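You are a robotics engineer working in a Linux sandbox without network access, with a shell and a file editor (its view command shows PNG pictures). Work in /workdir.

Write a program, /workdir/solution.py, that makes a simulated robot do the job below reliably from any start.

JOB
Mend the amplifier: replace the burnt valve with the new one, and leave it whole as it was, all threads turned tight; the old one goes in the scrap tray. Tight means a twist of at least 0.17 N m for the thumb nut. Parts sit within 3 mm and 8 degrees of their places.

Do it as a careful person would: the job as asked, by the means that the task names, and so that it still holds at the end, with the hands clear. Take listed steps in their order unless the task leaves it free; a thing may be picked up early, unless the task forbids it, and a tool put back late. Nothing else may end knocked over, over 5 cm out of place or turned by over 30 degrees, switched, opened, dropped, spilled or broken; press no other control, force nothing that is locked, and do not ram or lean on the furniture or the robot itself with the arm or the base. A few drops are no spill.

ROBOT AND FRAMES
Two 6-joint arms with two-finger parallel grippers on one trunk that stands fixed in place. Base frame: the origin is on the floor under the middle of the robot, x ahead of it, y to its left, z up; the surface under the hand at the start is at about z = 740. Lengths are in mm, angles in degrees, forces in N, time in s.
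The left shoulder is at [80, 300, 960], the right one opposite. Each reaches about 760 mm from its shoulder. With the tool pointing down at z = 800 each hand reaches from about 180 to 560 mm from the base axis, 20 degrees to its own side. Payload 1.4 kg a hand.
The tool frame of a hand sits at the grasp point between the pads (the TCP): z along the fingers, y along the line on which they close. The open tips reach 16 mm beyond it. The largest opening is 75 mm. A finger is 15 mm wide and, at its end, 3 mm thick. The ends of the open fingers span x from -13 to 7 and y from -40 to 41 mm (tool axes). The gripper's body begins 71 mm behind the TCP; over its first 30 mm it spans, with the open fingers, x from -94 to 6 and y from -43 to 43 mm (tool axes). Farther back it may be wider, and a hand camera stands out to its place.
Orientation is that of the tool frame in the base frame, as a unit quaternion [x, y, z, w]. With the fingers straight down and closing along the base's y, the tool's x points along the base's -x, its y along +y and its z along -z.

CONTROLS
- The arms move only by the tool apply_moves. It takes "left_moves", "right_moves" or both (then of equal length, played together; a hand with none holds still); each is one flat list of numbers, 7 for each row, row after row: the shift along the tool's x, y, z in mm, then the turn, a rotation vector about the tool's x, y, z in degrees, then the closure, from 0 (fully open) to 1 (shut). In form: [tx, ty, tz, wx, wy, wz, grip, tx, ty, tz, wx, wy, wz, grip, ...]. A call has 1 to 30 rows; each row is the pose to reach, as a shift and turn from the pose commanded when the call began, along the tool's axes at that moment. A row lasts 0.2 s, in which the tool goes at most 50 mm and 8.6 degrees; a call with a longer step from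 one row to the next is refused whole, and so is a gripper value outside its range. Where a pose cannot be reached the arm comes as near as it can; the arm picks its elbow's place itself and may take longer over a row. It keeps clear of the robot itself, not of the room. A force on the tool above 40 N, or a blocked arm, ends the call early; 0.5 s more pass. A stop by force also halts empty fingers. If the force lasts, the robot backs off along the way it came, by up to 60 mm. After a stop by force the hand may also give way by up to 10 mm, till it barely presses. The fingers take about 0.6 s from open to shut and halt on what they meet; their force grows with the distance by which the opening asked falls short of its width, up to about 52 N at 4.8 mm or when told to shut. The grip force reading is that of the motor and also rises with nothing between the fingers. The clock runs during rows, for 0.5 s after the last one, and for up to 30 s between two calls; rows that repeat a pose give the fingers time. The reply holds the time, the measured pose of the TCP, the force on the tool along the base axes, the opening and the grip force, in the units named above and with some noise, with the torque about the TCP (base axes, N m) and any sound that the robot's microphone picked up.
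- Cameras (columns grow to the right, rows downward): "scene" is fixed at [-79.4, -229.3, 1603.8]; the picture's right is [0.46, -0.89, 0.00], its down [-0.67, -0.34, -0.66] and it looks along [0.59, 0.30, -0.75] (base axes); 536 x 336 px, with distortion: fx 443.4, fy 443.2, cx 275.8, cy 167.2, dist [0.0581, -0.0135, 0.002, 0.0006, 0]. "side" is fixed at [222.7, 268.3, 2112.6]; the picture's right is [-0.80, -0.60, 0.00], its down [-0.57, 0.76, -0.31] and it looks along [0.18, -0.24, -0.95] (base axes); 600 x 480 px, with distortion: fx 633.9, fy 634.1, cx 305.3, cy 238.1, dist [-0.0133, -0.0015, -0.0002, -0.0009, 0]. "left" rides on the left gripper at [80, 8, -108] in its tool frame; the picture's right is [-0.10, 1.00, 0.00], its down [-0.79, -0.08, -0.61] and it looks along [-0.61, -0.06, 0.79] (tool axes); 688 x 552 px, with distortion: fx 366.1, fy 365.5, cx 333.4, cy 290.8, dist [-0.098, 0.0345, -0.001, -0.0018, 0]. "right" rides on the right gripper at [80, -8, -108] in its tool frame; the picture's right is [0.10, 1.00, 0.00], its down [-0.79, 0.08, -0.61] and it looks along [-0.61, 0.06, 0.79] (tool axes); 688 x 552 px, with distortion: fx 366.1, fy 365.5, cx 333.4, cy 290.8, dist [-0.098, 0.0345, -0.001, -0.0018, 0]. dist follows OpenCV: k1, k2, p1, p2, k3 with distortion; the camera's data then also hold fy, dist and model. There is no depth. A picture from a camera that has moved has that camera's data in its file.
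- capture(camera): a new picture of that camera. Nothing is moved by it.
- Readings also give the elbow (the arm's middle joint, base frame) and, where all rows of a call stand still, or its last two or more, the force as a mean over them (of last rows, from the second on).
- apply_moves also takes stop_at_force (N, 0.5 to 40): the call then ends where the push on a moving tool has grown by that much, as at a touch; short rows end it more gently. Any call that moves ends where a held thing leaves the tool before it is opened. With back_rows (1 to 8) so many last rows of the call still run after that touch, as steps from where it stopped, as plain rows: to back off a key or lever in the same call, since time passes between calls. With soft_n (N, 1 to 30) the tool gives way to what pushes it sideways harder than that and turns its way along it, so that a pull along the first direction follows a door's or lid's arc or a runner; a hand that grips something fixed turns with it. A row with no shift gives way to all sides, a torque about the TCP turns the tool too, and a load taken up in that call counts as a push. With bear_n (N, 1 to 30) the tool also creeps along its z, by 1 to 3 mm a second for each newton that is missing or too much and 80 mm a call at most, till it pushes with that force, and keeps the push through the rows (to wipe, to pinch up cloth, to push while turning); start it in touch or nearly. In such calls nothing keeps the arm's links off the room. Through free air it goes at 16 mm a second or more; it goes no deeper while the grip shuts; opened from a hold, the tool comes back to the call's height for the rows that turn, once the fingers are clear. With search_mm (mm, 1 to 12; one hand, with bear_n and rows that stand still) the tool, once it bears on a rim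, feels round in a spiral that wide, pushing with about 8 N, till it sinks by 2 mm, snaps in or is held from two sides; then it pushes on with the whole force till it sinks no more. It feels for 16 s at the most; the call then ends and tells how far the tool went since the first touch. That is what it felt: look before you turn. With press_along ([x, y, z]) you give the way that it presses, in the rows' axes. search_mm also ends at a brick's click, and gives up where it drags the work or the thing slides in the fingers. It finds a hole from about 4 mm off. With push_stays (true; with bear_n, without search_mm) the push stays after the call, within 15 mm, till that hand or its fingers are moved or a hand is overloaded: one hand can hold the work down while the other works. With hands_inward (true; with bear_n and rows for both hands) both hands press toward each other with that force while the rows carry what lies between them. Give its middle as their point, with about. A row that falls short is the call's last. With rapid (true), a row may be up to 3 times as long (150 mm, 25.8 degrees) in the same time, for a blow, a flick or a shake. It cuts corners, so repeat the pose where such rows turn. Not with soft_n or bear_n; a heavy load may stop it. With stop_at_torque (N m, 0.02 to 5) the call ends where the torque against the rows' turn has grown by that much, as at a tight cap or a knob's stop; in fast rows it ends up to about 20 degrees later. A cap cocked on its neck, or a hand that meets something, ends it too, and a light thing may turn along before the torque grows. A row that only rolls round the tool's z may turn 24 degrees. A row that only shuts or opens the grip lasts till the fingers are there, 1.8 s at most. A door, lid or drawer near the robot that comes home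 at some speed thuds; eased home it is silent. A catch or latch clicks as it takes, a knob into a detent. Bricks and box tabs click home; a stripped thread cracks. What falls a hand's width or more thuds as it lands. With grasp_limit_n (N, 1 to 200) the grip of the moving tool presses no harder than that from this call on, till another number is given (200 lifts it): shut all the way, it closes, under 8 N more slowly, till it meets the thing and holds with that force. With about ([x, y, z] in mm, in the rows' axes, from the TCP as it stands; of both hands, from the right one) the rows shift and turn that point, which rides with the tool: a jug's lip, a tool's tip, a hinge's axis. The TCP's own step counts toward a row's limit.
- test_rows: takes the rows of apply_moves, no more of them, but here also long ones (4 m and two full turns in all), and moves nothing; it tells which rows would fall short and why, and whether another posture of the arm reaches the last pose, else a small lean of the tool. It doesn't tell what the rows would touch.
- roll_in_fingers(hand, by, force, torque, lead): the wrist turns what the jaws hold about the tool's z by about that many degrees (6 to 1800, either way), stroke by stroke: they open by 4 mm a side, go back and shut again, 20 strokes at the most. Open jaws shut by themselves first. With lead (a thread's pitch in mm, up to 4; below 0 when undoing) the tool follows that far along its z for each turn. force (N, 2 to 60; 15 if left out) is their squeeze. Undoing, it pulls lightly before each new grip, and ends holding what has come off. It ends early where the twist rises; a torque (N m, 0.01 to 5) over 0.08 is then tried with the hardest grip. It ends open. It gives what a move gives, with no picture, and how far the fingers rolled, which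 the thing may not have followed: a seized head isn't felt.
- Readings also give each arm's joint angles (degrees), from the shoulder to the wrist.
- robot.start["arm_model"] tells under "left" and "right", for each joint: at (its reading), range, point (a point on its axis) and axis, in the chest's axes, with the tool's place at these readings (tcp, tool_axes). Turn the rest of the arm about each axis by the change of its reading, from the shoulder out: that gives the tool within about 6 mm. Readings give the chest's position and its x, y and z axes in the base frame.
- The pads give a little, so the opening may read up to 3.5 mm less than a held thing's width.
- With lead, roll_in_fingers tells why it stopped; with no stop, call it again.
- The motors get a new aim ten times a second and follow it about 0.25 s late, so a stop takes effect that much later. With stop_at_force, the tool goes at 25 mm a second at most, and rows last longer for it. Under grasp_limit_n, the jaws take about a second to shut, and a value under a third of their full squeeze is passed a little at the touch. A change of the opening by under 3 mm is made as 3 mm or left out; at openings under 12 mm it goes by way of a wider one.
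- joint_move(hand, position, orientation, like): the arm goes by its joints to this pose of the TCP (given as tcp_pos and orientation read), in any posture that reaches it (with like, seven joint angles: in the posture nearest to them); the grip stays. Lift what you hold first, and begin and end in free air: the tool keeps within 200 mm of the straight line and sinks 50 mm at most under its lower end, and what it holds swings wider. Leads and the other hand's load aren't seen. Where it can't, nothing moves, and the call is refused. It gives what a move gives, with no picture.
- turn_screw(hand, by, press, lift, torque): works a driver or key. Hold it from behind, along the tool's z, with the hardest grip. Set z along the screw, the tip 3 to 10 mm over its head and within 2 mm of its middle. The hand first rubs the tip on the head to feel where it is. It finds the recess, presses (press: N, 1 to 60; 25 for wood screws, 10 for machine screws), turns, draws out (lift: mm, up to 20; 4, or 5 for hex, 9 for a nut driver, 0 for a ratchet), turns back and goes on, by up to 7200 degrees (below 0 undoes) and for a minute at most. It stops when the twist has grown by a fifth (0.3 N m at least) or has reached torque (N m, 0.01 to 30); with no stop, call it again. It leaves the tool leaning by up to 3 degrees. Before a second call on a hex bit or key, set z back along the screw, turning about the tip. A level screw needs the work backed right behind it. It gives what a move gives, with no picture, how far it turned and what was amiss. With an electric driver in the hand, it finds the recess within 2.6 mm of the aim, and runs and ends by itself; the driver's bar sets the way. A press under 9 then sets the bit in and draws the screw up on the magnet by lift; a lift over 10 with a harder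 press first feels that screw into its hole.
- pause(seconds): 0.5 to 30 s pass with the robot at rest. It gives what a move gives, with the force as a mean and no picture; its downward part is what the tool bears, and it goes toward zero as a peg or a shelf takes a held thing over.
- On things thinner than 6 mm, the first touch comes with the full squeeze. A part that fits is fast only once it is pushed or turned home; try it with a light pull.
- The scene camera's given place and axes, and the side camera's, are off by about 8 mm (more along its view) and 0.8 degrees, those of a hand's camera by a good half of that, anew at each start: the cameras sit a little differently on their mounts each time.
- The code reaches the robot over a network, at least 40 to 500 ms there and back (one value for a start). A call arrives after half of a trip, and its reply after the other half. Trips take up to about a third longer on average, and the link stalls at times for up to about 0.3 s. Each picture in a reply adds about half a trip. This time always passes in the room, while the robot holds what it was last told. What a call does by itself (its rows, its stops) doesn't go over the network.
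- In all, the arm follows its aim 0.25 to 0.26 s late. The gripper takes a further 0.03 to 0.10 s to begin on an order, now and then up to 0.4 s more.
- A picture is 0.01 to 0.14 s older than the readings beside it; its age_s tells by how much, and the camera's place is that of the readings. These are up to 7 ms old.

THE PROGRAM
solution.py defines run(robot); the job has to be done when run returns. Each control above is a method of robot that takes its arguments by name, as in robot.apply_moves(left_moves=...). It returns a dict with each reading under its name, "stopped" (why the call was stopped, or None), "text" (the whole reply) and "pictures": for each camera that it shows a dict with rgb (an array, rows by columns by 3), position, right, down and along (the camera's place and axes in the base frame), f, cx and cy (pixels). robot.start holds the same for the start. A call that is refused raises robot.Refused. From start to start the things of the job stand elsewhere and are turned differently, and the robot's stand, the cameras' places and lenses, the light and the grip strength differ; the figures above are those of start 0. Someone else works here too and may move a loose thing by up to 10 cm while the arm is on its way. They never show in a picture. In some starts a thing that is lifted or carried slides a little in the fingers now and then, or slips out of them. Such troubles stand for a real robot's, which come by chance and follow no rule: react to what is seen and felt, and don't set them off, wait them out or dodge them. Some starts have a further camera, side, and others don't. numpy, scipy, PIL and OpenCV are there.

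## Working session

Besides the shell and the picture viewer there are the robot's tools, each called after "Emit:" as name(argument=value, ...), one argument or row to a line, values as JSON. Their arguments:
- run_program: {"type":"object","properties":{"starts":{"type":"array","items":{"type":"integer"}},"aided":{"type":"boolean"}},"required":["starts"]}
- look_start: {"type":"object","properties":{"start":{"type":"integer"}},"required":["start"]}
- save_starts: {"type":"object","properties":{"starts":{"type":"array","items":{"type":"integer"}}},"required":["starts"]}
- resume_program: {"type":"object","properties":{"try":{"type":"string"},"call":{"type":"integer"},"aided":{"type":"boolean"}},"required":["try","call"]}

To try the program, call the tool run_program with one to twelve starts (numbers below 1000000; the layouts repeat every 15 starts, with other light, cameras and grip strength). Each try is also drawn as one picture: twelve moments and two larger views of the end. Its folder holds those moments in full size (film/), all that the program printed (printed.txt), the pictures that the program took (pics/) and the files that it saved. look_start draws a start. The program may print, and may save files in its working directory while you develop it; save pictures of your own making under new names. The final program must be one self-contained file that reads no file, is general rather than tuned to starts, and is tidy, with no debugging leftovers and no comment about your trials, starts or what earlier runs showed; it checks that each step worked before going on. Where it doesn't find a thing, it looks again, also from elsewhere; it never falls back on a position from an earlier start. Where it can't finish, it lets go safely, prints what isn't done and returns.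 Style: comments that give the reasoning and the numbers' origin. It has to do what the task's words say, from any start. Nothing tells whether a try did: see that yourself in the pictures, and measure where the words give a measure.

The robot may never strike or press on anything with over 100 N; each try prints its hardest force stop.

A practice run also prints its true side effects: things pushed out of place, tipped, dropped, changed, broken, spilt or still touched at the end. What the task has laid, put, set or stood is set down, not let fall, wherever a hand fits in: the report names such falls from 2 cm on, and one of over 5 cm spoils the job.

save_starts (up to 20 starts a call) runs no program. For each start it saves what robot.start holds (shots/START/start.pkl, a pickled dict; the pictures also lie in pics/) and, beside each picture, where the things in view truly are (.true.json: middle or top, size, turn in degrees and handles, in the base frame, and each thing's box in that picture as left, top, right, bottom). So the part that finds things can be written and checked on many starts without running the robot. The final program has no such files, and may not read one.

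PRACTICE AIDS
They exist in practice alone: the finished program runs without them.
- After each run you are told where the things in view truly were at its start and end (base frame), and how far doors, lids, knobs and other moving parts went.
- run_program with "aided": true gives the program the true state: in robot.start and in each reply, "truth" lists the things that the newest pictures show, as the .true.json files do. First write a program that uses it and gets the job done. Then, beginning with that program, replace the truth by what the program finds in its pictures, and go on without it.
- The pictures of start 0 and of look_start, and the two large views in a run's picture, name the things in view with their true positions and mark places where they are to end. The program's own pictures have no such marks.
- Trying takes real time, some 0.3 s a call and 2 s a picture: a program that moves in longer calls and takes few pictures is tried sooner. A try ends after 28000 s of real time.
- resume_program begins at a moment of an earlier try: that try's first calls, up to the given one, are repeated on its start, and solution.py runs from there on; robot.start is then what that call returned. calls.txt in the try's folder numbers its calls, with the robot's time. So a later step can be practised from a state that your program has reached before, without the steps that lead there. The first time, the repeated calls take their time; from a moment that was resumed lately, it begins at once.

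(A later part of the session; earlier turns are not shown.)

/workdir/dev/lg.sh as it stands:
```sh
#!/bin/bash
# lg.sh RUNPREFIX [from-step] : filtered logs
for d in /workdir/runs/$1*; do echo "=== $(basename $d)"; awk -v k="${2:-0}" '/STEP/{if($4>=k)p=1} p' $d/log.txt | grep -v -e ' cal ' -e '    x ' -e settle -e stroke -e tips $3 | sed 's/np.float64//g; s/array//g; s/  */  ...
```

Emit:
run_program(
  starts=[0,1,2,3,4,5,6,7,8,9,10,11],
  aided=true,
)

```text
start 0: the program ran to its end; ended at 219 s after 95 calls; force stops 0; side effects: none; picture: runs/031_start0/film.png
truly, at the start (base frame, mm): valve cage middle [425.0, -170.0, 860.0], turned -135.0 degrees; preamp valve middle [467.0, -128.0, 821.0], turned -135.0 degrees; new valve middle [414.0, -79.0, 755.0], turned 144.0 degrees; rectifier valve middle [383.0, -213.0, 826.0], turned -135.0 degrees; thumb nut middle [496.0, -99.0, 897.0], turned -135.0 degrees; thumb nut middle [354.0, -242.0, 897.0], turned -135.0 degrees; burnt valve middle [425.0, -170.0, 831.0], turned -135.0 degrees; amp scrap top [660.0, -9.0, 744.0], turned 168.0 degrees; amplifier chassis middle [448.0, -193.0, 822.0], turned -135.0 degrees; amplifier tone knob middle [352.0, -180.0, 775.0], turned to -135.0 degrees (shut -135.0, open 135.0); red bar magnet middle [319.0, -401.0, 752.0], turned -135.0 degrees; blue bar magnet middle [349.0, -431.0, 752.0], turned -135.0 degrees; brass base plate middle [270.0, -352.0, 760.0], turned -135.0 degrees; amplifier volume knob middle [386.0, -146.0, 775.0], turned to -135.0 degrees (shut -135.0, open 135.0); bass pickup cover middle [395.0, -482.0, 750.0], turned -135.0 degrees; cream bobbin middle [163.0, -441.0, 746.0], turned -135.0 degrees
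truly, at the end (base frame, mm): valve cage middle [425.0, -170.0, 860.0], turned -135.0 degrees; preamp valve middle [467.0, -128.0, 821.0], turned -135.0 degrees; new valve middle [536.0, -27.0, 792.0], turned 141.0 degrees; rectifier valve middle [383.0, -213.0, 826.0], turned -135.0 degrees; thumb nut middle [496.0, -99.0, 897.0], turned -135.0 degrees; thumb nut middle [354.0, -242.0, 897.0], turned -135.0 degrees; burnt valve middle [425.0, -170.0, 831.0], turned -135.0 degrees; amp scrap top [660.0, -9.0, 744.0], turned 168.0 degrees; brass base plate middle [270.0, -352.0, 760.0], turned -135.0 degrees; amplifier tone knob middle [352.0, -180.0, 775.0], turned to -135.0 degrees (shut -135.0, open 135.0); red bar magnet middle [319.0, -401.0, 752.0], turned -135.0 degrees; blue bar magnet middle [349.0, -431.0, 752.0], turned -135.0 degrees; amplifier volume knob middle [386.0, -146.0, 775.0], turned to -135.0 degrees (shut -135.0, open 135.0); amplifier chassis middle [448.0, -193.0, 822.0], turned -135.0 degrees; cream bobbin middle [163.0, -441.0, 746.0], turned -135.0 degrees; bass pickup cover middle [395.0, -482.0, 750.0], turned -135.0 degrees
truly, parts that move: amplifier tone knob turns from -135 (shut) to 135 (open) degrees: -135 at the start, -135 to -135 on the way, -135 at the end; amplifier volume knob turns from -135 (shut) to 135 (open) degrees: -135 at the start, -135 to -135 on the way, -135 at the end
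standing the new valve: the new valve is not where it should be
standing the new valve: no place to look from
standing the new valve: no place to look from
standing the new valve: no place to look from
standing the new valve: no place to look from
standing the new valve: no place to look from
NOT DONE: standing the new valve; taking off a nut; taking off a nut; taking off the cage; scrapping the burnt valve; fitting the new valve; putting back the cage; screwing on a nut; screwing on a nut; clearing the hand

start 1: the program ran to its end; ended at 888 s after 311 calls; force stops 0; side effects: none; picture: runs/031_start1/film.png
truly, at the start (base frame, mm): valve cage middle [425.0, -170.0, 860.0], turned -135.0 degrees; preamp valve middle [467.0, -128.0, 821.0], turned -135.0 degrees; new valve middle [393.0, -86.0, 755.0], turned 156.0 degrees; rectifier valve middle [383.0, -213.0, 826.0], turned -135.0 degrees; thumb nut middle [496.0, -99.0, 897.0], turned -135.0 degrees; thumb nut middle [354.0, -242.0, 897.0], turned -135.0 degrees; burnt valve middle [425.0, -170.0, 831.0], turned -135.0 degrees; amp scrap top [657.0, -69.0, 744.0], turned -112.0 degrees; amplifier chassis middle [448.0, -193.0, 822.0], turned -135.0 degrees; amplifier tone knob middle [352.0, -180.0, 775.0], turned to -135.0 degrees (shut -135.0, open 135.0); red bar magnet middle [319.0, -401.0, 752.0], turned -135.0 degrees; amplifier volume knob middle [386.0, -146.0, 775.0], turned to -135.0 degrees (shut -135.0, open 135.0); brass base plate middle [270.0, -352.0, 760.0], turned -135.0 degrees; blue bar magnet middle [349.0, -431.0, 752.0], turned -135.0 degrees; bass pickup cover middle [395.0, -482.0, 750.0], turned -135.0 degrees; leaflet middle [710.0, -330.0,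 873.0], turned -141.0 degrees
truly, at the end (base frame, mm): valve cage middle [326.0, -4.0, 804.0], turned -120.0 degrees; preamp valve middle [467.0, -128.0, 821.0], turned -135.0 degrees; new valve middle [536.0, -28.0, 792.0], turned 175.0 degrees; rectifier valve middle [383.0, -213.0, 826.0], turned -135.0 degrees; thumb nut middle [510.0, -190.0, 865.0], turned -128.0 degrees; thumb nut middle [544.0, -153.0, 865.0], turned -23.0 degrees; burnt valve middle [425.0, -170.0, 831.0], turned -135.0 degrees; amp scrap top [657.0, -69.0, 744.0], turned -112.0 degrees; brass base plate middle [270.0, -352.0, 760.0], turned -135.0 degrees; amplifier tone knob middle [352.0, -180.0, 775.0], turned to -135.0 degrees (shut -135.0, open 135.0); red bar magnet middle [319.0, -401.0, 752.0], turned -135.0 degrees; blue bar magnet middle [349.0, -431.0, 752.0], turned -135.0 degrees; amplifier volume knob middle [386.0, -146.0, 775.0], turned to -135.0 degrees (shut -135.0, open 135.0); amplifier chassis middle [448.0, -193.0, 822.0], turned -135.0 degrees; bass pickup cover middle [395.0, -482.0, 750.0], turned -135.0 degrees; black bobbin middle [80.0, -524.0, 746.0], turned -135.0 degrees
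truly, parts that move: amplifier tone knob turns from -135 (shut) to 135 (open) degrees: -135 at the start, -135 to -135 on the way, -135 at the end; amplifier volume knob turns from -135 (shut) to 135 (open) degrees: -135 at the start, -135 to -135 on the way, -135 at the end
scrapping the burnt valve: the burnt valve is not where it should be
fitting the new valve: the new valve is not where it should be
fitting the new valve: no place to look from
fitting the new valve: no place to look from
fitting the new valve: no place to look from
fitting the new valve: no place to look from
fitting the new valve: no place to look from
NOT DONE: fitting the new valve; putting back the cage; screwing on a nut; screwing on a nut; clearing the hand

start 2: the simulator could not run this start; take another

start 3: the program ran to its end; ended at 188 s after 73 calls; force stops 0; side effects: none; picture: runs/031_start3/film.png
truly, at the start (base frame, mm): valve cage middle [471.0, 130.0, 860.0], turned -90.0 degrees; preamp valve middle [471.0, 190.0, 821.0], turned -90.0 degrees; new valve middle [363.0, 336.0, 755.0], turned -65.0 degrees; rectifier valve middle [471.0, 70.0, 826.0], turned -90.0 degrees; thumb nut middle [471.0, 231.0, 897.0], turned -90.0 degrees; thumb nut middle [471.0, 29.0, 897.0], turned -90.0 degrees; burnt valve middle [471.0, 130.0, 831.0], turned -90.0 degrees; amp scrap top [587.0, 348.0, 744.0], turned -104.0 degrees; black bobbin middle [477.0, -364.0, 746.0], turned -90.0 degrees; cream bobbin middle [477.0, -246.0, 746.0], turned -90.0 degrees; amplifier volume knob middle [426.0, 120.0, 775.0], turned to -135.0 degrees (shut -135.0, open 135.0); amplifier chassis middle [503.0, 130.0, 822.0], turned -90.0 degrees; scrap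 tray middle [587.0, 348.0, 753.0], turned -104.0 degrees; brass base plate middle [490.0, -108.0, 760.0], turned -90.0 degrees; amplifier tone knob middle [426.0, 72.0, 775.0], turned to -135.0 degrees (shut -135.0, open 135.0); red bar magnet middle [559.0, -108.0, 752.0], turned -90.0 degrees
truly, at the end (base frame, mm): valve cage middle [471.0, 130.0, 860.0], turned -90.0 degrees; preamp valve middle [471.0, 190.0, 821.0], turned -90.0 degrees; new valve middle [449.0, 310.0, 792.0], turned 147.0 degrees; rectifier valve middle [471.0, 70.0, 826.0], turned -90.0 degrees; thumb nut middle [471.0, 231.0, 897.0], turned -90.0 degrees; thumb nut middle [471.0, 29.0, 897.0], turned -90.0 degrees; burnt valve middle [471.0, 130.0, 831.0], turned -90.0 degrees; amp scrap top [587.0, 348.0, 744.0], turned -104.0 degrees; cream bobbin middle [477.0, -246.0, 746.0], turned -90.0 degrees; black bobbin middle [477.0, -364.0, 746.0], turned -90.0 degrees; amplifier volume knob middle [426.0, 120.0, 775.0], turned to -135.0 degrees (shut -135.0, open 135.0); brass base plate middle [490.0, -108.0, 760.0], turned -90.0 degrees; amplifier tone knob middle [426.0, 72.0, 775.0], turned to -135.0 degrees (shut -135.0, open 135.0); red bar magnet middle [559.0, -108.0, 752.0], turned -90.0 degrees; amplifier chassis middle [503.0, 130.0, 822.0], turned -90.0 degrees; blue bar magnet middle [601.0, -108.0, 752.0], turned -90.0 degrees
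truly, parts that move: amplifier volume knob turns from -135 (shut) to 135 (open) degrees: -135 at the start, -135 to -135 on the way, -135 at the end; amplifier tone knob turns from -135 (shut) to 135 (open) degrees: -135 at the start, -135 to -135 on the way, -135 at the end
taking off a nut: the nut is not where it should be
taking off a nut: no place to look from
taking off a nut: no place to look from
taking off a nut: no place to look from
taking off a nut: no place to look from
taking off a nut: no place to look from
NOT DONE: taking off a nut; taking off a nut; taking off the cage; scrapping the burnt valve; fitting the new valve; putting back the cage; screwing on a nut; screwing on a nut; clearing the hand

start 4: the simulator could not run this start; take another

start 5: the simulator could not run this start; take another

start 6: the program ran to its end; ended at 1622 s after 636 calls; force stops 0; side effects: none; picture: runs/031_start6/film.png
truly, at the start (base frame, mm): valve cage middle [425.0, -170.0, 860.0], turned -135.0 degrees; preamp valve middle [467.0, -128.0, 821.0], turned -135.0 degrees; new valve middle [345.0, -95.0, 755.0], turned 157.0 degrees; rectifier valve middle [383.0, -213.0, 826.0], turned -135.0 degrees; thumb nut middle [496.0, -99.0, 897.0], turned -135.0 degrees; thumb nut middle [354.0, -242.0, 897.0], turned -135.0 degrees; burnt valve middle [425.0, -170.0, 831.0], turned -135.0 degrees; amp scrap top [641.0, -47.0, 744.0], turned -164.0 degrees; amplifier chassis middle [448.0, -193.0, 822.0], turned -135.0 degrees; amplifier tone knob middle [352.0, -180.0, 775.0], turned to -135.0 degrees (shut -135.0, open 135.0); red bar magnet middle [319.0, -401.0, 752.0], turned -135.0 degrees; amplifier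 volume knob middle [386.0, -146.0, 775.0], turned to -135.0 degrees (shut -135.0, open 135.0); brass base plate middle [270.0, -352.0, 760.0], turned -135.0 degrees; blue bar magnet middle [349.0, -431.0, 752.0], turned -135.0 degrees; bass pickup cover middle [395.0, -482.0, 750.0], turned -135.0 degrees; cream bobbin middle [163.0, -441.0, 746.0], turned -135.0 degrees
truly, at the end (base frame, mm): valve cage middle [424.0, -170.0, 860.0], turned -135.0 degrees; preamp valve middle [467.0, -128.0, 821.0], turned -135.0 degrees; new valve middle [425.0, -170.0, 831.0], turned -136.0 degrees; rectifier valve middle [383.0, -213.0, 826.0], turned -135.0 degrees; thumb nut middle [496.0, -99.0, 897.0], turned 170.0 degrees; thumb nut middle [354.0, -242.0, 897.0], turned -106.0 degrees; burnt valve middle [650.0, -34.0, 759.0], turned 171.0 degrees; brass base plate middle [270.0, -352.0, 760.0], turned -135.0 degrees; amplifier tone knob middle [352.0, -180.0, 775.0], turned to -135.0 degrees (shut -135.0, open 135.0); red bar magnet middle [319.0, -401.0, 752.0], turned -135.0 degrees; blue bar magnet middle [349.0, -431.0, 752.0], turned -135.0 degrees; amplifier volume knob middle [386.0, -146.0, 775.0], turned to -135.0 degrees (shut -135.0, open 135.0); amplifier chassis middle [448.0, -193.0, 822.0], turned -135.0 degrees; cream bobbin middle [163.0, -441.0, 746.0], turned -135.0 degrees; bass pickup cover middle [395.0, -482.0, 750.0], turned -135.0 degrees; black bobbin middle [80.0, -524.0, 746.0], turned -135.0 degrees
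truly, parts that move: amplifier tone knob turns from -135 (shut) to 135 (open) degrees: -135 at the start, -135 to -135 on the way, -135 at the end; amplifier volume knob turns from -135 (shut) to 135 (open) degrees: -135 at the start, -135 to -135 on the way, -135 at the end
fitting the new valve: no grip on the new valve that brings its line to the dot
a nut is tight at 0.35 N m
a nut is tight at 0.30 N m
The amplifier is mended.

start 7: the program ran to its end; ended at 175 s after 61 calls; force stops 0; side effects: none; picture: runs/031_start7/film.png
truly, at the start (base frame, mm): valve cage middle [425.0, -170.0, 860.0], turned -135.0 degrees; preamp valve middle [467.0, -128.0, 821.0], turned -135.0 degrees; new valve middle [408.0, -69.0, 755.0], turned -117.0 degrees; rectifier valve middle [383.0, -213.0, 826.0], turned -135.0 degrees; thumb nut middle [496.0, -99.0, 897.0], turned -135.0 degrees; thumb nut middle [354.0, -242.0, 897.0], turned -135.0 degrees; burnt valve middle [425.0, -170.0, 831.0], turned -135.0 degrees; amp scrap top [608.0, 20.0, 744.0], turned 18.0 degrees; amplifier chassis middle [448.0, -193.0, 822.0], turned -135.0 degrees; amplifier tone knob middle [352.0, -180.0, 775.0], turned to -135.0 degrees (shut -135.0, open 135.0); red bar magnet middle [319.0, -401.0, 752.0], turned -135.0 degrees; brass base plate middle [270.0, -352.0, 760.0], turned -135.0 degrees; blue bar magnet middle [349.0, -431.0, 752.0], turned -135.0 degrees; amplifier volume knob middle [386.0, -146.0, 775.0], turned to -135.0 degrees (shut -135.0, open 135.0); bass pickup cover middle [395.0, -482.0, 750.0], turned -135.0 degrees; leaflet middle [739.0, -352.0, 873.0], turned -143.0 degrees
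truly, at the end (base frame, mm): valve cage middle [425.0, -170.0, 860.0], turned -135.0 degrees; preamp valve middle [467.0, -128.0, 821.0], turned -135.0 degrees; new valve middle [408.0, -69.0, 755.0], turned -117.0 degrees; rectifier valve middle [383.0, -213.0, 826.0], turned -135.0 degrees; thumb nut middle [496.0, -99.0, 897.0], turned -135.0 degrees; thumb nut middle [354.0, -242.0, 897.0], turned -135.0 degrees; burnt valve middle [425.0, -170.0, 831.0], turned -135.0 degrees; amp scrap top [608.0, 20.0, 744.0], turned 18.0 degrees; brass base plate middle [270.0, -352.0, 760.0], turned -135.0 degrees; amplifier tone knob middle [352.0, -180.0, 775.0], turned to -135.0 degrees (shut -135.0, open 135.0); red bar magnet middle [319.0, -401.0, 752.0], turned -135.0 degrees; blue bar magnet middle [349.0, -431.0, 752.0], turned -135.0 degrees; amplifier volume knob middle [386.0, -146.0, 775.0], turned to -135.0 degrees (shut -135.0, open 135.0); amplifier chassis middle [448.0, -193.0, 822.0], turned -135.0 degrees; bass pickup cover middle [395.0, -482.0, 750.0], turned -135.0 degrees; black bobbin middle [80.0, -524.0, 746.0], turned -135.0 degrees
truly, parts that move: amplifier tone knob turns from -135 (shut) to 135 (open) degrees: -135 at the start, -135 to -135 on the way, -135 at the end; amplifier volume knob turns from -135 (shut) to 135 (open) degrees: -135 at the start, -135 to -135 on the way, -135 at the end
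standing the new valve: no grip on the new valve
standing the new valve: no grip on the new valve
standing the new valve: no grip on the new valve
standing the new valve: no grip on the new valve
standing the new valve: no grip on the new valve
standing the new valve: no grip on the new valve
NOT DONE: standing the new valve; taking off a nut; taking off a nut; taking off the cage; scrapping the burnt valve; fitting the new valve; putting back the cage; screwing on a nut; screwing on a nut; clearing the hand

start 8: the program ran to its end; ended at 812 s after 289 calls; force stops 0; side effects: none; picture: runs/031_start8/film.png
truly, at the start (base frame, mm): valve cage middle [425.0, -170.0, 860.0], turned -135.0 degrees; preamp valve middle [467.0, -128.0, 821.0], turned -135.0 degrees; new valve middle [504.0, 4.0, 755.0], turned -35.0 degrees; rectifier valve middle [383.0, -213.0, 826.0], turned -135.0 degrees; thumb nut middle [496.0, -99.0, 897.0], turned -135.0 degrees; thumb nut middle [354.0, -242.0, 897.0], turned -135.0 degrees; burnt valve middle [425.0, -170.0, 831.0], turned -135.0 degrees; amp scrap top [654.0, -72.0, 744.0], turned -120.0 degrees; amplifier chassis middle [448.0, -193.0, 822.0], turned -135.0 degrees; amplifier tone knob middle [352.0, -180.0, 775.0], turned to -135.0 degrees (shut -135.0, open 135.0); red bar magnet middle [319.0, -401.0, 752.0], turned -135.0 degrees; brass base plate middle [270.0, -352.0, 760.0], turned -135.0 degrees; blue bar magnet middle [349.0, -431.0, 752.0], turned -135.0 degrees; amplifier volume knob middle [386.0, -146.0, 775.0], turned to -135.0 degrees (shut -135.0, open 135.0); bass pickup cover middle [395.0, -482.0, 750.0], turned -135.0 degrees; cream bobbin middle [163.0, -441.0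, 746.0], turned -135.0 degrees
truly, at the end (base frame, mm): valve cage middle [388.0, 4.0, 804.0], turned -135.0 degrees; preamp valve middle [467.0, -128.0, 821.0], turned -135.0 degrees; new valve middle [536.0, -28.0, 792.0], turned -152.0 degrees; rectifier valve middle [383.0, -213.0, 826.0], turned -135.0 degrees; thumb nut middle [509.0, -187.0, 865.0], turned -118.0 degrees; thumb nut middle [539.0, -155.0, 865.0], turned -21.0 degrees; burnt valve middle [425.0, -170.0, 831.0], turned -135.0 degrees; amp scrap top [654.0, -72.0, 744.0], turned -120.0 degrees; brass base plate middle [270.0, -352.0, 760.0], turned -135.0 degrees; amplifier tone knob middle [352.0, -180.0, 775.0], turned to -135.0 degrees (shut -135.0, open 135.0); red bar magnet middle [319.0, -401.0, 752.0], turned -135.0 degrees; amplifier volume knob middle [386.0, -146.0, 775.0], turned to -135.0 degrees (shut -135.0, open 135.0); amplifier chassis middle [448.0, -193.0, 822.0], turned -135.0 degrees; blue bar magnet middle [349.0, -431.0, 752.0], turned -135.0 degrees; cream bobbin middle [163.0, -441.0, 746.0], turned -135.0 degrees; bass pickup cover middle [395.0, -482.0, 750.0], turned -135.0 degrees
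truly, parts that move: amplifier tone knob turns from -135 (shut) to 135 (open) degrees: -135 at the start, -135 to -135 on the way, -135 at the end; amplifier volume knob turns from -135 (shut) to 135 (open) degrees: -135 at the start, -135 to -135 on the way, -135 at the end
scrapping the burnt valve: the burnt valve is not where it should be
fitting the new valve: the new valve is not where it should be
fitting the new valve: no place to look from
fitting the new valve: no place to look from
fitting the new valve: no place to look from
fitting the new valve: no place to look from
fitting the new valve: no place to look from
NOT DONE: fitting the new valve; putting back the cage; screwing on a nut; screwing on a nut; clearing the hand

start 9: the program did not end by itself; ended at 62 s after 26 calls; force stops 0; side effects: none; picture: runs/031_start9/film.png
truly, at the start (base frame, mm): valve cage middle [425.0, -241.0, 860.0], turned -135.0 degrees; preamp valve middle [467.0, -199.0, 821.0], turned -135.0 degrees; new valve middle [457.0, -106.0, 755.0], turned -107.0 degrees; rectifier valve middle [383.0, -284.0, 826.0], turned -135.0 degrees; thumb nut middle [496.0, -170.0, 897.0], turned -135.0 degrees; thumb nut middle [354.0, -313.0, 897.0], turned -135.0 degrees; burnt valve middle [425.0, -241.0, 831.0], turned -135.0 degrees; amp scrap top [643.0, -157.0, 744.0], turned -124.0 degrees; cream bobbin middle [163.0, -511.0, 746.0], turned -135.0 degrees; black bobbin middle [80.0, -595.0, 746.0], turned -135.0 degrees; blue bar magnet middle [349.0, -501.0, 752.0], turned -135.0 degrees; red bar magnet middle [319.0, -472.0, 752.0], turned -135.0 degrees; bass pickup cover middle [395.0, -553.0, 750.0], turned -135.0 degrees; brass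 base plate middle [270.0, -423.0, 760.0], turned -135.0 degrees; leaflet middle [434.0, -802.0, 873.0], turned -135.0 degrees; amplifier tone knob middle [352.0, -250.0, 775.0], turned to -135.0 degrees (shut -135.0, open 135.0)
truly, at the end (base frame, mm): valve cage middle [425.0, -241.0, 860.0], turned -135.0 degrees; preamp valve middle [467.0, -199.0, 821.0], turned -135.0 degrees; new valve middle [457.0, -106.0, 755.0], turned -107.0 degrees; rectifier valve middle [383.0, -284.0, 826.0], turned -135.0 degrees; thumb nut middle [496.0, -170.0, 897.0], turned -135.0 degrees; thumb nut middle [354.0, -313.0, 897.0], turned -135.0 degrees; burnt valve middle [425.0, -241.0, 831.0], turned -135.0 degrees; amp scrap top [643.0, -157.0, 744.0], turned -124.0 degrees; amplifier chassis middle [448.0, -264.0, 822.0], turned -135.0 degrees; amplifier volume knob middle [386.0, -216.0, 775.0], turned to -135.0 degrees (shut -135.0, open 135.0); amplifier tone knob middle [352.0, -250.0, 775.0], turned to -135.0 degrees (shut -135.0, open 135.0); scrap tray middle [643.0, -157.0, 753.0], turned -124.0 degrees; leaflet middle [742.0, -369.0, 873.0], turned -131.0 degrees; brass base plate middle [270.0, -423.0, 760.0], turned -135.0 degrees; red bar magnet middle [319.0, -472.0, 752.0], turned -135.0 degrees; blue bar magnet middle [349.0, -501.0, 752.0], turned -135.0 degrees
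truly, parts that move: amplifier tone knob turns from -135 (shut) to 135 (open) degrees: -135 at the start, -135 to -135 on the way, -135 at the end; amplifier volume knob turns from -135 (shut) to 135 (open) degrees: -135 at the start, -135 to -135 on the way, -135 at the end

start 10: the simulator could not run this start; take another

start 11: the program ran to its end; ended at 608 s after 286 calls; force stops 0; side effects: none; picture: runs/031_start11/film.png
truly, at the start (base frame, mm): valve cage middle [425.0, -170.0, 860.0], turned -135.0 degrees; preamp valve middle [467.0, -128.0, 821.0], turned -135.0 degrees; new valve middle [537.0, 53.0, 755.0], turned 32.0 degrees; rectifier valve middle [383.0, -213.0, 826.0], turned -135.0 degrees; thumb nut middle [496.0, -99.0, 897.0], turned -135.0 degrees; thumb nut middle [354.0, -242.0, 897.0], turned -135.0 degrees; burnt valve middle [425.0, -170.0, 831.0], turned -135.0 degrees; amp scrap top [684.0, -104.0, 744.0], turned -156.0 degrees; amplifier chassis middle [448.0, -193.0, 822.0], turned -135.0 degrees; amplifier tone knob middle [352.0, -180.0, 775.0], turned to -135.0 degrees (shut -135.0, open 135.0); red bar magnet middle [319.0, -401.0, 752.0], turned -135.0 degrees; blue bar magnet middle [349.0, -431.0, 752.0], turned -135.0 degrees; brass base plate middle [270.0, -352.0, 760.0], turned -135.0 degrees; amplifier volume knob middle [386.0, -146.0, 775.0], turned to -135.0 degrees (shut -135.0, open 135.0); bass pickup cover middle [395.0, -482.0, 750.0], turned -135.0 degrees; cream bobbin middle [163.0, -441.0, 746.0], turned -135.0 degrees
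truly, at the end (base frame, mm): valve cage middle [425.0, -170.0, 860.0], turned -135.0 degrees; preamp valve middle [467.0, -128.0, 821.0], turned -135.0 degrees; new valve middle [536.0, -28.0, 792.0], turned 176.0 degrees; rectifier valve middle [383.0, -213.0, 826.0], turned -135.0 degrees; thumb nut middle [496.0, -99.0, 897.0], turned -135.0 degrees; thumb nut middle [354.0, -242.0, 897.0], turned -135.0 degrees; burnt valve middle [425.0, -170.0, 831.0], turned -135.0 degrees; amp scrap top [684.0, -104.0, 744.0], turned -156.0 degrees; brass base plate middle [270.0, -352.0, 760.0], turned -135.0 degrees; amplifier tone knob middle [352.0, -180.0, 775.0], turned to -135.0 degrees (shut -135.0, open 135.0); red bar magnet middle [319.0, -401.0, 752.0], turned -135.0 degrees; blue bar magnet middle [349.0, -431.0, 752.0], turned -135.0 degrees; amplifier volume knob middle [386.0, -146.0, 775.0], turned to -135.0 degrees (shut -135.0, open 135.0); amplifier chassis middle [448.0, -193.0, 822.0], turned -135.0 degrees; bass pickup cover middle [395.0, -482.0, 750.0], turned -135.0 degrees; cream bobbin middle [163.0, -441.0, 746.0], turned -135.0 degrees
truly, parts that move: amplifier tone knob turns from -135 (shut) to 135 (open) degrees: -135 at the start, -135 to -135 on the way, -135 at the end; amplifier volume knob turns from -135 (shut) to 135 (open) degrees: -135 at the start, -135 to -135 on the way, -135 at the end
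standing the new valve: the new valve doesn't come down
standing the new valve: the new valve doesn't come down
standing the new valve: the new valve doesn't come down
standing the new valve: the new valve doesn't come down
standing the new valve: the new valve is not where it should be
standing the new valve: no place to look from
NOT DONE: standing the new valve; taking off a nut; taking off a nut; taking off the cage; scrapping the burnt valve; fitting the new valve; putting back the cage; screwing on a nut; screwing on a nut; clearing the hand
```

```bash
cd /workdir; free -m; ls runs | tail -12; for s in 0 3 7; do W=200 dev/lg.sh 031_start$s 2 | head -42; done; tail -5 runs/031_start9/log.txt | cut -c1-200; cat runs/031_start9/printed.txt | tail -5
```

```text
               total        used        free      shared  buff/cache   available
Mem:            3984         324        3327          13         556        3659
Swap:              0           0           0
031_start0
031_start1
031_start10
031_start11
031_start2
031_start3
031_start4
031_start5
031_start6
031_start7
031_start8
031_start9
=== 031_start0
[25 60s] STEP 2 finding the loose parts call 25 real 1109.53
[27 96s] spot stand (([-181.94, -22.24]), 179, (0.45))
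[27 96s] spot new valve (([-51.25, -74.31]), 0, (0.27))
[29 101s] tray 652.92 -6.81 [130.28 86.83] 78.53 10799.17
[29 101s] STEP 3 standing the new valve call 29 real 1119.68
[32 107s] spot new valve (([-55.92, -74.45]), 1, (0.38))
[32 107s] hold new valve -9.0 False
[32 107s] hold new valve 0.59 (([-13.31, -4.33, 32. ]), ([ 0.95, 0.31, -0. ]))
[35 114s] match new valve (0.24, 59, ([ 2.32, 1.75, 0.44, -0.01, 0. , 0.97]), 3.4)
[38 120s] grip new valve 28.3
[40 122s] match new valve (0.34, 49, ([-0.35, 0.07, 0.22, -1.06, 1.08, -0.7 ]), 1.1)
[40 122s] truth ([414.0, -79.0, 782.0], ([ 9.8, -0.3, -0.7]), 'tilt', 91, 91.0, 'yaw', 143.0, 49.0)
[41 125s] EVENT slide new valve [ 7.9 -2.3 -0.4] z 809.0 tilt 91 92
[42 128s] EVENT slide new valve [ 8.2 2.5 -1. ] z 785.0 tilt 92 91
[43 128s] match new valve (0.41, 56, ([ 0.37, -0.74, 0.91, -1.11, -1.2 , -0.06]), 1.2)
[43 128s] truth ([371.0, 82.0, 785.0], ([11.6, -1.1, -1.6]), 'tilt', 91, 91.6, 'yaw', 34.0, -136.5)
[46 134s] lower [-1.26 -0.81 1.33 -0.09 0.28 0.06] [-0.6, 0.4, 8.4] ([370.0, 80.0, 755.0], ([12.3, -1.5, -1.5]), 'tilt', 91, 91.6, 'yaw', 37.0, -135.8)
[51 141s] spot new valve (([-140.63, -217.43]), 95, (0.4))
[51 141s] hold new valve 0.8 (([-8.1 , 0. , 55.57]), ([ 0.91, 0. , -0.42]))
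[54 150s] match new valve (0.28, 75, ([-1.91, -0.42, 0.16, 0.01, 0.01, 0.03]), 3.3)
[59 160s] grip new valve 27.6
[61 162s] match new valve (0.38, 77, ([ 0.61, -0.78, 0.71, 0.15, 0.23, -0.18]), 1.7)
[61 162s] truth ([369.0, 79.0, 779.0], ([11.3, -0.2, -1.7]), 'tilt', 92, 91.6, 'yaw', 42.0, 164.7)
[62 166s] EVENT slide new valve [ 5.7 -7. 9. ] z 908.0 tilt 92 52
[63 169s] EVENT slide new valve [2. 6.7 0.4] z 818.0 tilt 52 1
[65 171s] match new valve (0.45, 75, ([-3.1 , 1.57, 1.2 , 1.67, 2.27, -0.03]), 2.5)
[65 171s] truth ([538.0, -24.0, 812.0], ([ 9. , 3.4, -1.5]), 'tilt', 1, 0.1, 'yaw', 141.0, -28.1)
[65 171s] match stand (0.4, 39, ([-1.18, -1.74, 1.51, -0.07, -0.04, -0.06]), 5.1)
[71 182s] peck [0. 0.] [-0.26 0.21 14.49] [0.54 0.99 9.74] [-1.14 0.17 -0.63] [-0.18 -0.1 0.36] ([536.0, -27.0, 792.0], ([ 9.5, 3.4, -0.9]), 'tilt', 0, 0.2, 'yaw', 141.0, -27.7)
[72 184s] lower [-1.16 0.22 -1.08 -0.17 -0.1 0.36] [-3.2, -3.7, 4.1] ([536.0, -27.0, 792.0], ([ 9.5, 3.4, -0.4]), 'tilt', 0, 0.2, 'yaw', 141.0, -27.7)
[76 188s] match new valve (0.16, 36, ([ 0.05, -0.24, 0.37, 0.01, -0. , 0. ]), 0.9)
[76 188s] TROUBLE the new valve is not where it should be ['stand_valve', 'refit', 'correction']
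[79 193s] TROUBLE no place to look from ['stand_valve', 'pick_lying_valve', 'locate', 'view_of']
[82 198s] TROUBLE no place to look from ['stand_valve', 'pick_lying_valve', 'locate', 'view_of']
[85 203s] TROUBLE no place to look from ['stand_valve', 'pick_lying_valve', 'locate', 'view_of']
[88 207s] TROUBLE no place to look from ['stand_valve', 'pick_lying_valve', 'locate', 'view_of']
[91 211s] TROUBLE no place to look from ['stand_valve', 'pick_lying_valve', 'locate', 'view_of']
[94 215s] STEP 12 clearing the hand call 94 real 1185.08
[95 219s] real time 1186.64
=== 031_start3
[25 60s] STEP 2 finding the loose parts call 25 real 695.78
[27 65s] spot stand (([-180.54, -23.95]), 90, (0.68))
[27 65s] tray 580.1 339.11 [ 84.37 126.46] 75.29 9371.39
[27 65s] spot new valve (([-206.29, -109.67]), 106, (0.38))
[29 98s] tray 579.81 339.77 [ 84.15 128.65] 75.1 10602.84
[29 98s] STEP 3 standing the new valve call 29 real 1114.3
[32 105s] spot new valve (([-206.34, -109.6 ]), 107, (0.39))
[32 105s] hold new valve 0.51 (([-8.1 , 0. , 43.57]), ([ 0.91, 0. , -0.42]))
[36 116s] match new valve (0.34, 90, ([-1.64, -0.15, 0.1 , 0. , -0. , -0.47]), 2.5)
[39 123s] grip new valve 27.8
[41 125s] match new valve (0.59, 107, ([ 0.74, -0.32, 0.45, -0.13, 0.24, 0.04]), 1.6)
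[41 125s] truth ([363.0, 336.0, 782.0], ([ 9.1, 5.7, -0.6]), 'tilt', 92, 91.8, 'yaw', -64.0, -166.0)
[42 130s] EVENT slide new valve [6.7 4.9 1.7] z 857.0 tilt 92 38
[45 135s] match new valve (0.39, 71, ([-0.03, 0.18, 0.58, 0.38, 0.3 , 0. ]), 1.1)
[45 135s] truth ([445.0, 309.0, 809.0], ([7. , 6.9, 0.6]), 'tilt', 2, 1.0, 'yaw', 147.0, -44.7)
[45 135s] match stand (0.58, 117, ([ 0.72, -0.4 , -0.6 , 0.04, -0.02, -0.22]), 1.0)
[50 146s] peck [0. 0.] [ 0.01 -0.05 14.68] [-0.65 -0.28 8.76] [-1.07 -0.21 2.08] [-0.04 0.06 0.12] ([449.0, 310.0, 795.0], ([7.4, 7. , 1.5]), 'tilt', 1, 0.1, 'yaw', 147.0, -44.7)
[51 148s] lower [-0.44 -0.48 -0.95 -0.1 -0.16 0. ] [-1.7, 1.1, 6.5] ([449.0, 310.0, 792.0], ([6.9, 7.3, 1.6]), 'tilt', 0, 0.2, 'yaw', 147.0, -44.8)
[55 153s] match new valve (0.45, 113, ([-0.02, -0.16, 0.02, 0.01, 0.01, 0. ]), 0.2)
[55 153s] STEP 4 taking off a nut call 55 real 1152.37
[59 165s] match cage (0.48, 115, ([-0.27, -0.98, 1.18, -0.09, -0.1 , -0.12]), 3.0)
[59 165s] match nut (0.28, 37, ([ 0.05, -0.03, 0.13, 0. , 0. , 0. ]), 0.2)
[59 165s] TROUBLE the nut is not where it should be ['remove_nut', 'unscrew', 'reach_nut', 'correction']
[62 170s] TROUBLE no place to look from ['remove_nut', 'pick_nut', 'locate', 'view_of']
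[64 173s] TROUBLE no place to look from ['remove_nut', 'pick_nut', 'locate', 'view_of']
[66 176s] TROUBLE no place to look from ['remove_nut', 'pick_nut', 'locate', 'view_of']
[68 179s] TROUBLE no place to look from ['remove_nut', 'pick_nut', 'locate', 'view_of']
[70 181s] TROUBLE no place to look from ['remove_nut', 'pick_nut', 'locate', 'view_of']
[72 184s] STEP 12 clearing the hand call 72 real 1165.32
[73 188s] real time 1166.11
=== 031_start7
[25 96s] STEP 2 finding the loose parts call 25 real 1077.65
[27 102s] spot stand (([-180.85, -23.39]), 180, (0.7))
[27 102s] tray 598.41 37.59 [84.38 92.38] 17.69 5115.91
[27 102s] spot new valve (([-58.83, -85. ]), 100, (0.4))
[29 107s] tray 605.08 20.42 [ 85.13 129.5 ] 17.89 9801.71
[29 107s] STEP 3 standing the new valve call 29 real 1085.34
[32 113s] spot new valve (([-57.49, -84.24]), 101, (0.33))
[32 113s] hold new valve -9.0 False
[32 113s] hold new valve -1.57 (([-11.78, 1.24, 1.27]), ([ 0.9 , -0.09, 0.42]))
[32 113s] TROUBLE no grip on the new valve ['stand_valve', 'pick_lying_valve', 'lay_out_valve']
[37 122s] spot new valve (([-58.23, -84.89]), 100, (0.39))
[37 122s] hold new valve -9.0 False
[37 122s] hold new valve -1.57 (([-11.78, 1.24, 1.27]), ([ 0.9 , -0.09, 0.42]))
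[37 122s] TROUBLE no grip on the new valve ['stand_valve', 'pick_lying_valve', 'lay_out_valve']
[42 132s] spot new valve (([-57.73, -85.5 ]), 101, (0.41))
[42 132s] hold new valve -9.0 False
[42 132s] hold new valve -1.57 (([-11.78, 1.24, 1.27]), ([ 0.9 , -0.09, 0.42]))
[42 132s] TROUBLE no grip on the new valve ['stand_valve', 'pick_lying_valve', 'lay_out_valve']
[47 143s] spot new valve (([-57.59, -85.63]), 101, (0.32))
[47 143s] hold new valve -9.0 False
[47 143s] hold new valve -1.57 (([-11.78, 1.24, 1.27]), ([ 0.9 , -0.09, 0.42]))
[47 143s] TROUBLE no grip on the new valve ['stand_valve', 'pick_lying_valve', 'lay_out_valve']
[52 153s] spot new valve (([-57.14, -85.01]), 101, (0.42))
[52 153s] hold new valve -9.0 False
[52 153s] hold new valve -1.57 (([-11.78, 1.24, 1.27]), ([ 0.9 , -0.09, 0.42]))
[52 153s] TROUBLE no grip on the new valve ['stand_valve', 'pick_lying_valve', 'lay_out_valve']
[57 163s] spot new valve (([-58.66, -85.51]), 101, (0.37))
[57 163s] hold new valve -9.0 False
[57 163s] hold new valve -1.57 (([-11.78, 1.24, 1.27]), ([ 0.9 , -0.09, 0.42]))
[57 163s] TROUBLE no grip on the new valve ['stand_valve', 'pick_lying_valve', 'lay_out_valve']
[60 170s] STEP 12 clearing the hand call 60 real 1119.61
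[61 175s] real time 1120.53
[20 45s]    x [ 0.   -0.16  0.41 -1.35 -0.03  1.38  0.    0.    2.16  0.48 -3.56 -0.65 -0.21 -0.04  0.05 14.11 -5.4   0.31] [0.54 0.44 0.39 0.12 0.14 0.1 ]
[22 51s] cal [ 20.  29. -20.  78.  -4. -72.] (0.6, 346, array([-0.09, -0.6 ,  0.04, -0.48, -0.18,  0.25]))
[22 51s]    x [ 0.   -0.18  0.44 -1.38 -0.03  1.37  0.    0.    2.27  0.58 -3.54 -0.61 -0.21 -0.03  0.05 14.12 -5.45  0.33] [0.52 0.43 0.38 0.12 0.13 0.1 ]
[24 55s] cal [ -26.  -13.   32.   63.   39. -108.] (0.55, 317, array([-0.07, -0.31, -0.98, -0.26, -0.47,  0.13]))
[24 55s]    x [ 0.   -0.11  0.43 -1.46  0.02  1.32  0.    0.    2.97  0.64 -3.46 -0.39 -0.18 -0.03  0.05 13.67 -5.42  0.39] [0.52 0.43 0.38 0.12 0.12 0.09]
```

```bash
cd /workdir && grep -h -e "EVENT moved" -e "EVENT fell" -e "EVENT nut" runs/031_*/log.txt | cut -c1-200 | head; for s in 1 8; do W=170 dev/lg.sh 031_start$s 7 "-e EVENT" | grep -v "no place to look" | head -32; done; W=170 dev/lg.sh 031_start11 3 "-e EVENT"| head -40
```

```text
[5 22s] EVENT nut at [496. -99. 897.] tilt 0
[5 22s] EVENT nut at [ 354. -242.  897.] tilt 0
[5 20s] EVENT nut at [496. -99. 897.] tilt 0
[5 20s] EVENT nut at [ 354. -242.  897.] tilt 0
[5 20s] EVENT nut at [496. -99. 897.] tilt 0
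[5 20s] EVENT nut at [ 354. -242.  897.] tilt 0
[5 20s] EVENT nut at [496. -99. 897.] tilt 0
[5 20s] EVENT nut at [ 354. -242.  897.] tilt 0
[5 19s] EVENT nut at [ 532. -134.  897.] tilt 0
[5 19s] EVENT nut at [ 389. -277.  897.] tilt 0
=== 031_start1
[283 835s] STEP 7 scrapping the burnt valve call 283 real 1528.87
[285 840s] tray 664.74 -66.65 [ 86.02 129.88] 67.88 11032.82
[285 840s] hold burnt valve 0.14 (([-0.31, -2.93, 63.7 ]), ([ 0.06, 0.57, -0.82]))
[289 848s] match burnt valve (0.17, 31, ([-1.85, -0.54, 0.09, 0.02, -0.01, -0. ]), 2.8)
[289 848s] TROUBLE the burnt valve is not where it should be ['scrap_valve', 'pull_valve', 'pick', 'refit', 'correction']
[295 860s] tray 664.46 -65.93 [ 84.88 132.05] 68.21 11054.23
[296 860s] tray filled 0.3 1995
[296 860s] STEP 8 fitting the new valve call 296 real 1543.0
[296 860s] TROUBLE the new valve is not where it should be ['fit_valve', 'pick_standing_valve', 'find_line']
[310 883s] STEP 12 clearing the hand call 310 real 1552.96
[311 887s] real time 1554.44
=== 031_start10
=== 031_start11
[284 602s] STEP 12 clearing the hand call 284 real 1423.81
[286 608s] real time 1425.88
=== 031_start8
[261 762s] STEP 7 scrapping the burnt valve call 261 real 1539.35
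[263 767s] tray 516.94 -214.75 [10.48 26.7 ] 48.67 212.31
[263 767s] tray 645.97 -80.68 [ 85.53 131.05] 59.57 11071.59
[263 767s] hold burnt valve 0.3 (([-0. , -2.95, 53.7 ]), ([ 0. , 0.57, -0.82]))
[267 775s] match burnt valve (0.2, 37, ([-1.12, -0.84, -0.03, 0.04, 0.01, 0. ]), 2.1)
[267 775s] TROUBLE the burnt valve is not where it should be ['scrap_valve', 'pull_valve', 'pick', 'refit', 'correction']
[273 786s] tray 645.87 -80.95 [ 85.78 131.83] 59.48 11133.96
[274 786s] tray filled 0.38 1995
[274 786s] STEP 8 fitting the new valve call 274 real 1548.85
[274 786s] TROUBLE the new valve is not where it should be ['fit_valve', 'pick_standing_valve', 'find_line']
[288 807s] STEP 12 clearing the hand call 288 real 1555.51
[289 812s] real time 1556.41
=== 031_start11
[41 130s] STEP 3 standing the new valve call 41 real 1133.77
[44 136s] spot new valve (([-241.96, -78.37]), -112, (0.34))
[44 136s] hold new valve -9.0 False
[44 136s] hold new valve 0.61 (([-13.83, 2.94, 29.54]), ([ 0.96, -0.2 , 0.17]))
[47 146s] match new valve (0.22, 45, ([ 1.63, 1.38, -0.15, 0.01, 0. , -1.06]), 3.3)
[55 162s] grip new valve 30.6
[57 165s] match new valve (0.27, 40, ([ 0.27, -0.67, -0.29, 1.1 , 0.47, 0.56]), 0.5)
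[57 165s] truth ([535.0, 53.0, 778.0], ([18.9, -9.2, -1.3]), 'tilt', 92, 91.4, 'yaw', 31.0, -86.6)
[60 170s] match new valve (0.35, 49, ([ 0.44, -0.43, -0.19, 0.77, 0.97, 0.41]), 0.5)
[60 170s] truth ([340.0, -4.0, 783.0], ([24.2, -5.5, -0. ]), 'tilt', 92, 91.5, 'yaw', 55.0, -123.4)
[63 178s] lower [-1.68 -1.48 -1.89 -0.41 0.3 0.03] [0.4, 0.4, 5.3] ([339.0, -5.0, 755.0], ([25.4, -5.4, 1.6]), 'tilt', 92, 91.4, 'yaw', 56.0, -123.6)
[69 187s] spot new valve (([ -56.68, -183.35]), -83, (0.36))
[69 187s] hold new valve 0.81 (([-8.1 , 0. , 55.57]), ([ 0.91, 0. , -0.42]))
[72 196s] match new valve (0.28, 75, ([ 2.32, -2.86, 0.21, -0.01, -0.01, 0.29]), 5.7)
[76 204s] grip new valve 26.9
[78 206s] match new valve (0.36, 72, ([-2.15, 1.26, 0.54, -0.8 , -1.01, -0.27]), 4.6)
[78 206s] truth ([338.0, -6.0, 785.0], ([25.1, -4.6, -0.9]), 'tilt', 93, 91.6, 'yaw', 58.0, -46.8)
[82 217s] match new valve (0.45, 60, ([-1.93, 0.98, 2.5 , 1.11, 1.67, -0.06]), 4.4)
[82 217s] truth ([535.0, -28.0, 812.0], ([23.7, -3.3, 0.8]), 'tilt', 1, 1.3, 'yaw', 175.0, -27.3)
[82 217s] match stand (0.47, 68, ([-2.72, -2.29, 1.29, 0. , -0.04, 0.36]), 5.9)
[86 226s] peck [0. 0.] [ 0.18 -0.31 15.3 ] [ 1.23 1.12 10.82] [1.22 0.81 7. ] [ 0.19 -0.14 0.16] ([535.0, -26.0, 803.0], ([22.3, -3.9, 2.7]), 'tilt', 1, 0.2, 'yaw', 175.0
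[87 228s] lower [ 3.54 0.4 6.81 0.19 -1.09 0.19] [-2.1, 0.7, 6.7] ([537.0, -25.0, 803.0], ([22.5, -2.5, 2.9]), 'tilt', 1, 1.1, 'yaw', 175.0, -26.9)
[88 231s] lower [ 4.16 0.54 5.67 0.37 -1.42 0.11] [-3.1, 0.4, 10.7] ([537.0, -25.0, 803.0], ([22.1, -2.5, 4. ]), 'tilt', 1, 1.5, 'yaw', 175.0, -27.0)
[88 231s] TROUBLE the new valve doesn't come down ['stand_valve', 'lower']
[92 237s] match new valve (0.5, 65, ([-0.2 , -0.26, 2.36, 1.05, 1.76, -0.01]), 4.5)
[92 237s] truth ([537.0, -24.0, 818.0], ([23. , -3.1, 1.5]), 'tilt', 1, 1.0, 'yaw', 171.0, -30.9)
[92 237s] match stand (0.53, 73, ([-0.58, 0.53, -0.15, 0.11, 0.08, -0.13]), 1.1)
[100 253s] peck [0. 0.] [ 0.79 0.57 14.74] [ 2.2 2.07 10.67] [2.15 2.44 8.81] [ 0.83 -0.23 0.46] ([535.0, -22.0, 804.0], ([23.1, -3. , 2. ]), 'tilt', 1, 0.9, 'yaw', 172.0
[108 268s] peck [-0.57 -0.6 ] [-0.14 -0.68 11.72] [ 1.71 1.28 10.48] [1.52 1.81 8.98] [ 0.65 -0.07 0.51] ([534.0, -23.0, 804.0], ([22.6, -3.5, 1.9]), 'tilt', 1, 0.7, 'yaw
[116 283s] peck [-1.33 -1.14] [-0.84 -1.41 12.06] [-0.82 -1.39 9.07] [-0.97 -0.8 7.37] [0.45 0.13 0.05] ([532.0, -25.0, 803.0], ([22.9, -3.1, 2.5]), 'tilt', 1, 0.5, 'yaw'
[117 285s] lower [-0.4 -0.96 6.9 0.4 -0.1 -0.02] [-2.8, 0.0, 6.8] ([532.0, -25.0, 803.0], ([22.5, -3. , 3. ]), 'tilt', 1, 0.4, 'yaw', 171.0, -30.7)
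[118 287s] lower [ 0.09 -0.61 5.58 0.39 -0.52 0.03] [-4.2, -2.2, 8.8] ([532.0, -24.0, 803.0], ([22.2, -2.4, 4.3]), 'tilt', 0, 0.7, 'yaw', 171.0, -30.7)
[118 287s] TROUBLE the new valve doesn't come down ['stand_valve', 'lower']
[122 294s] match new valve (0.5, 67, ([-0.01, -0.4 , 2.37, 0.87, 1.8 , -0.03]), 4.6)
[122 294s] truth ([532.0, -21.0, 817.0], ([21.4, -1.4, 1.2]), 'tilt', 1, 0.4, 'yaw', 171.0, -30.9)
[122 294s] match stand (0.62, 93, ([ 0.72, -1.62, 0.43, 0.08, 0.06, -0.2 ]), 3.0)
[128 307s] peck [0. 0.] [-0.41 0.07 15.45] [ 0.57 1.05 10.48] [0.7 1.25 8.36] [ 0.58 -0.72 0.14] ([532.0, -23.0, 804.0], ([21.9, -2.4, 2.1]), 'tilt', 1, 1.0, 'yaw', 171.0
[132 315s] peck [-0.64 -0.89] [-0.5 -0.65 13.07] [ 1.83 1.99 11.27] [2.08 3.06 9.91] [ 0.94 -0.93 0.06] ([533.0, -22.0, 806.0], ([21.7, -3. , 2.5]), 'tilt', 1, 1.4, 'yaw'
[139 328s] peck [-1.42 -1.79] [-1.26 -1.92 13.51] [-0.47 -0.46 10.23] [-1.21 -0.14 6.98] [ 0.22 -0.64 0.02] ([531.0, -25.0, 803.0], ([22.8, -3.3, 2.4]), 'tilt', 1, 0.7, '
```

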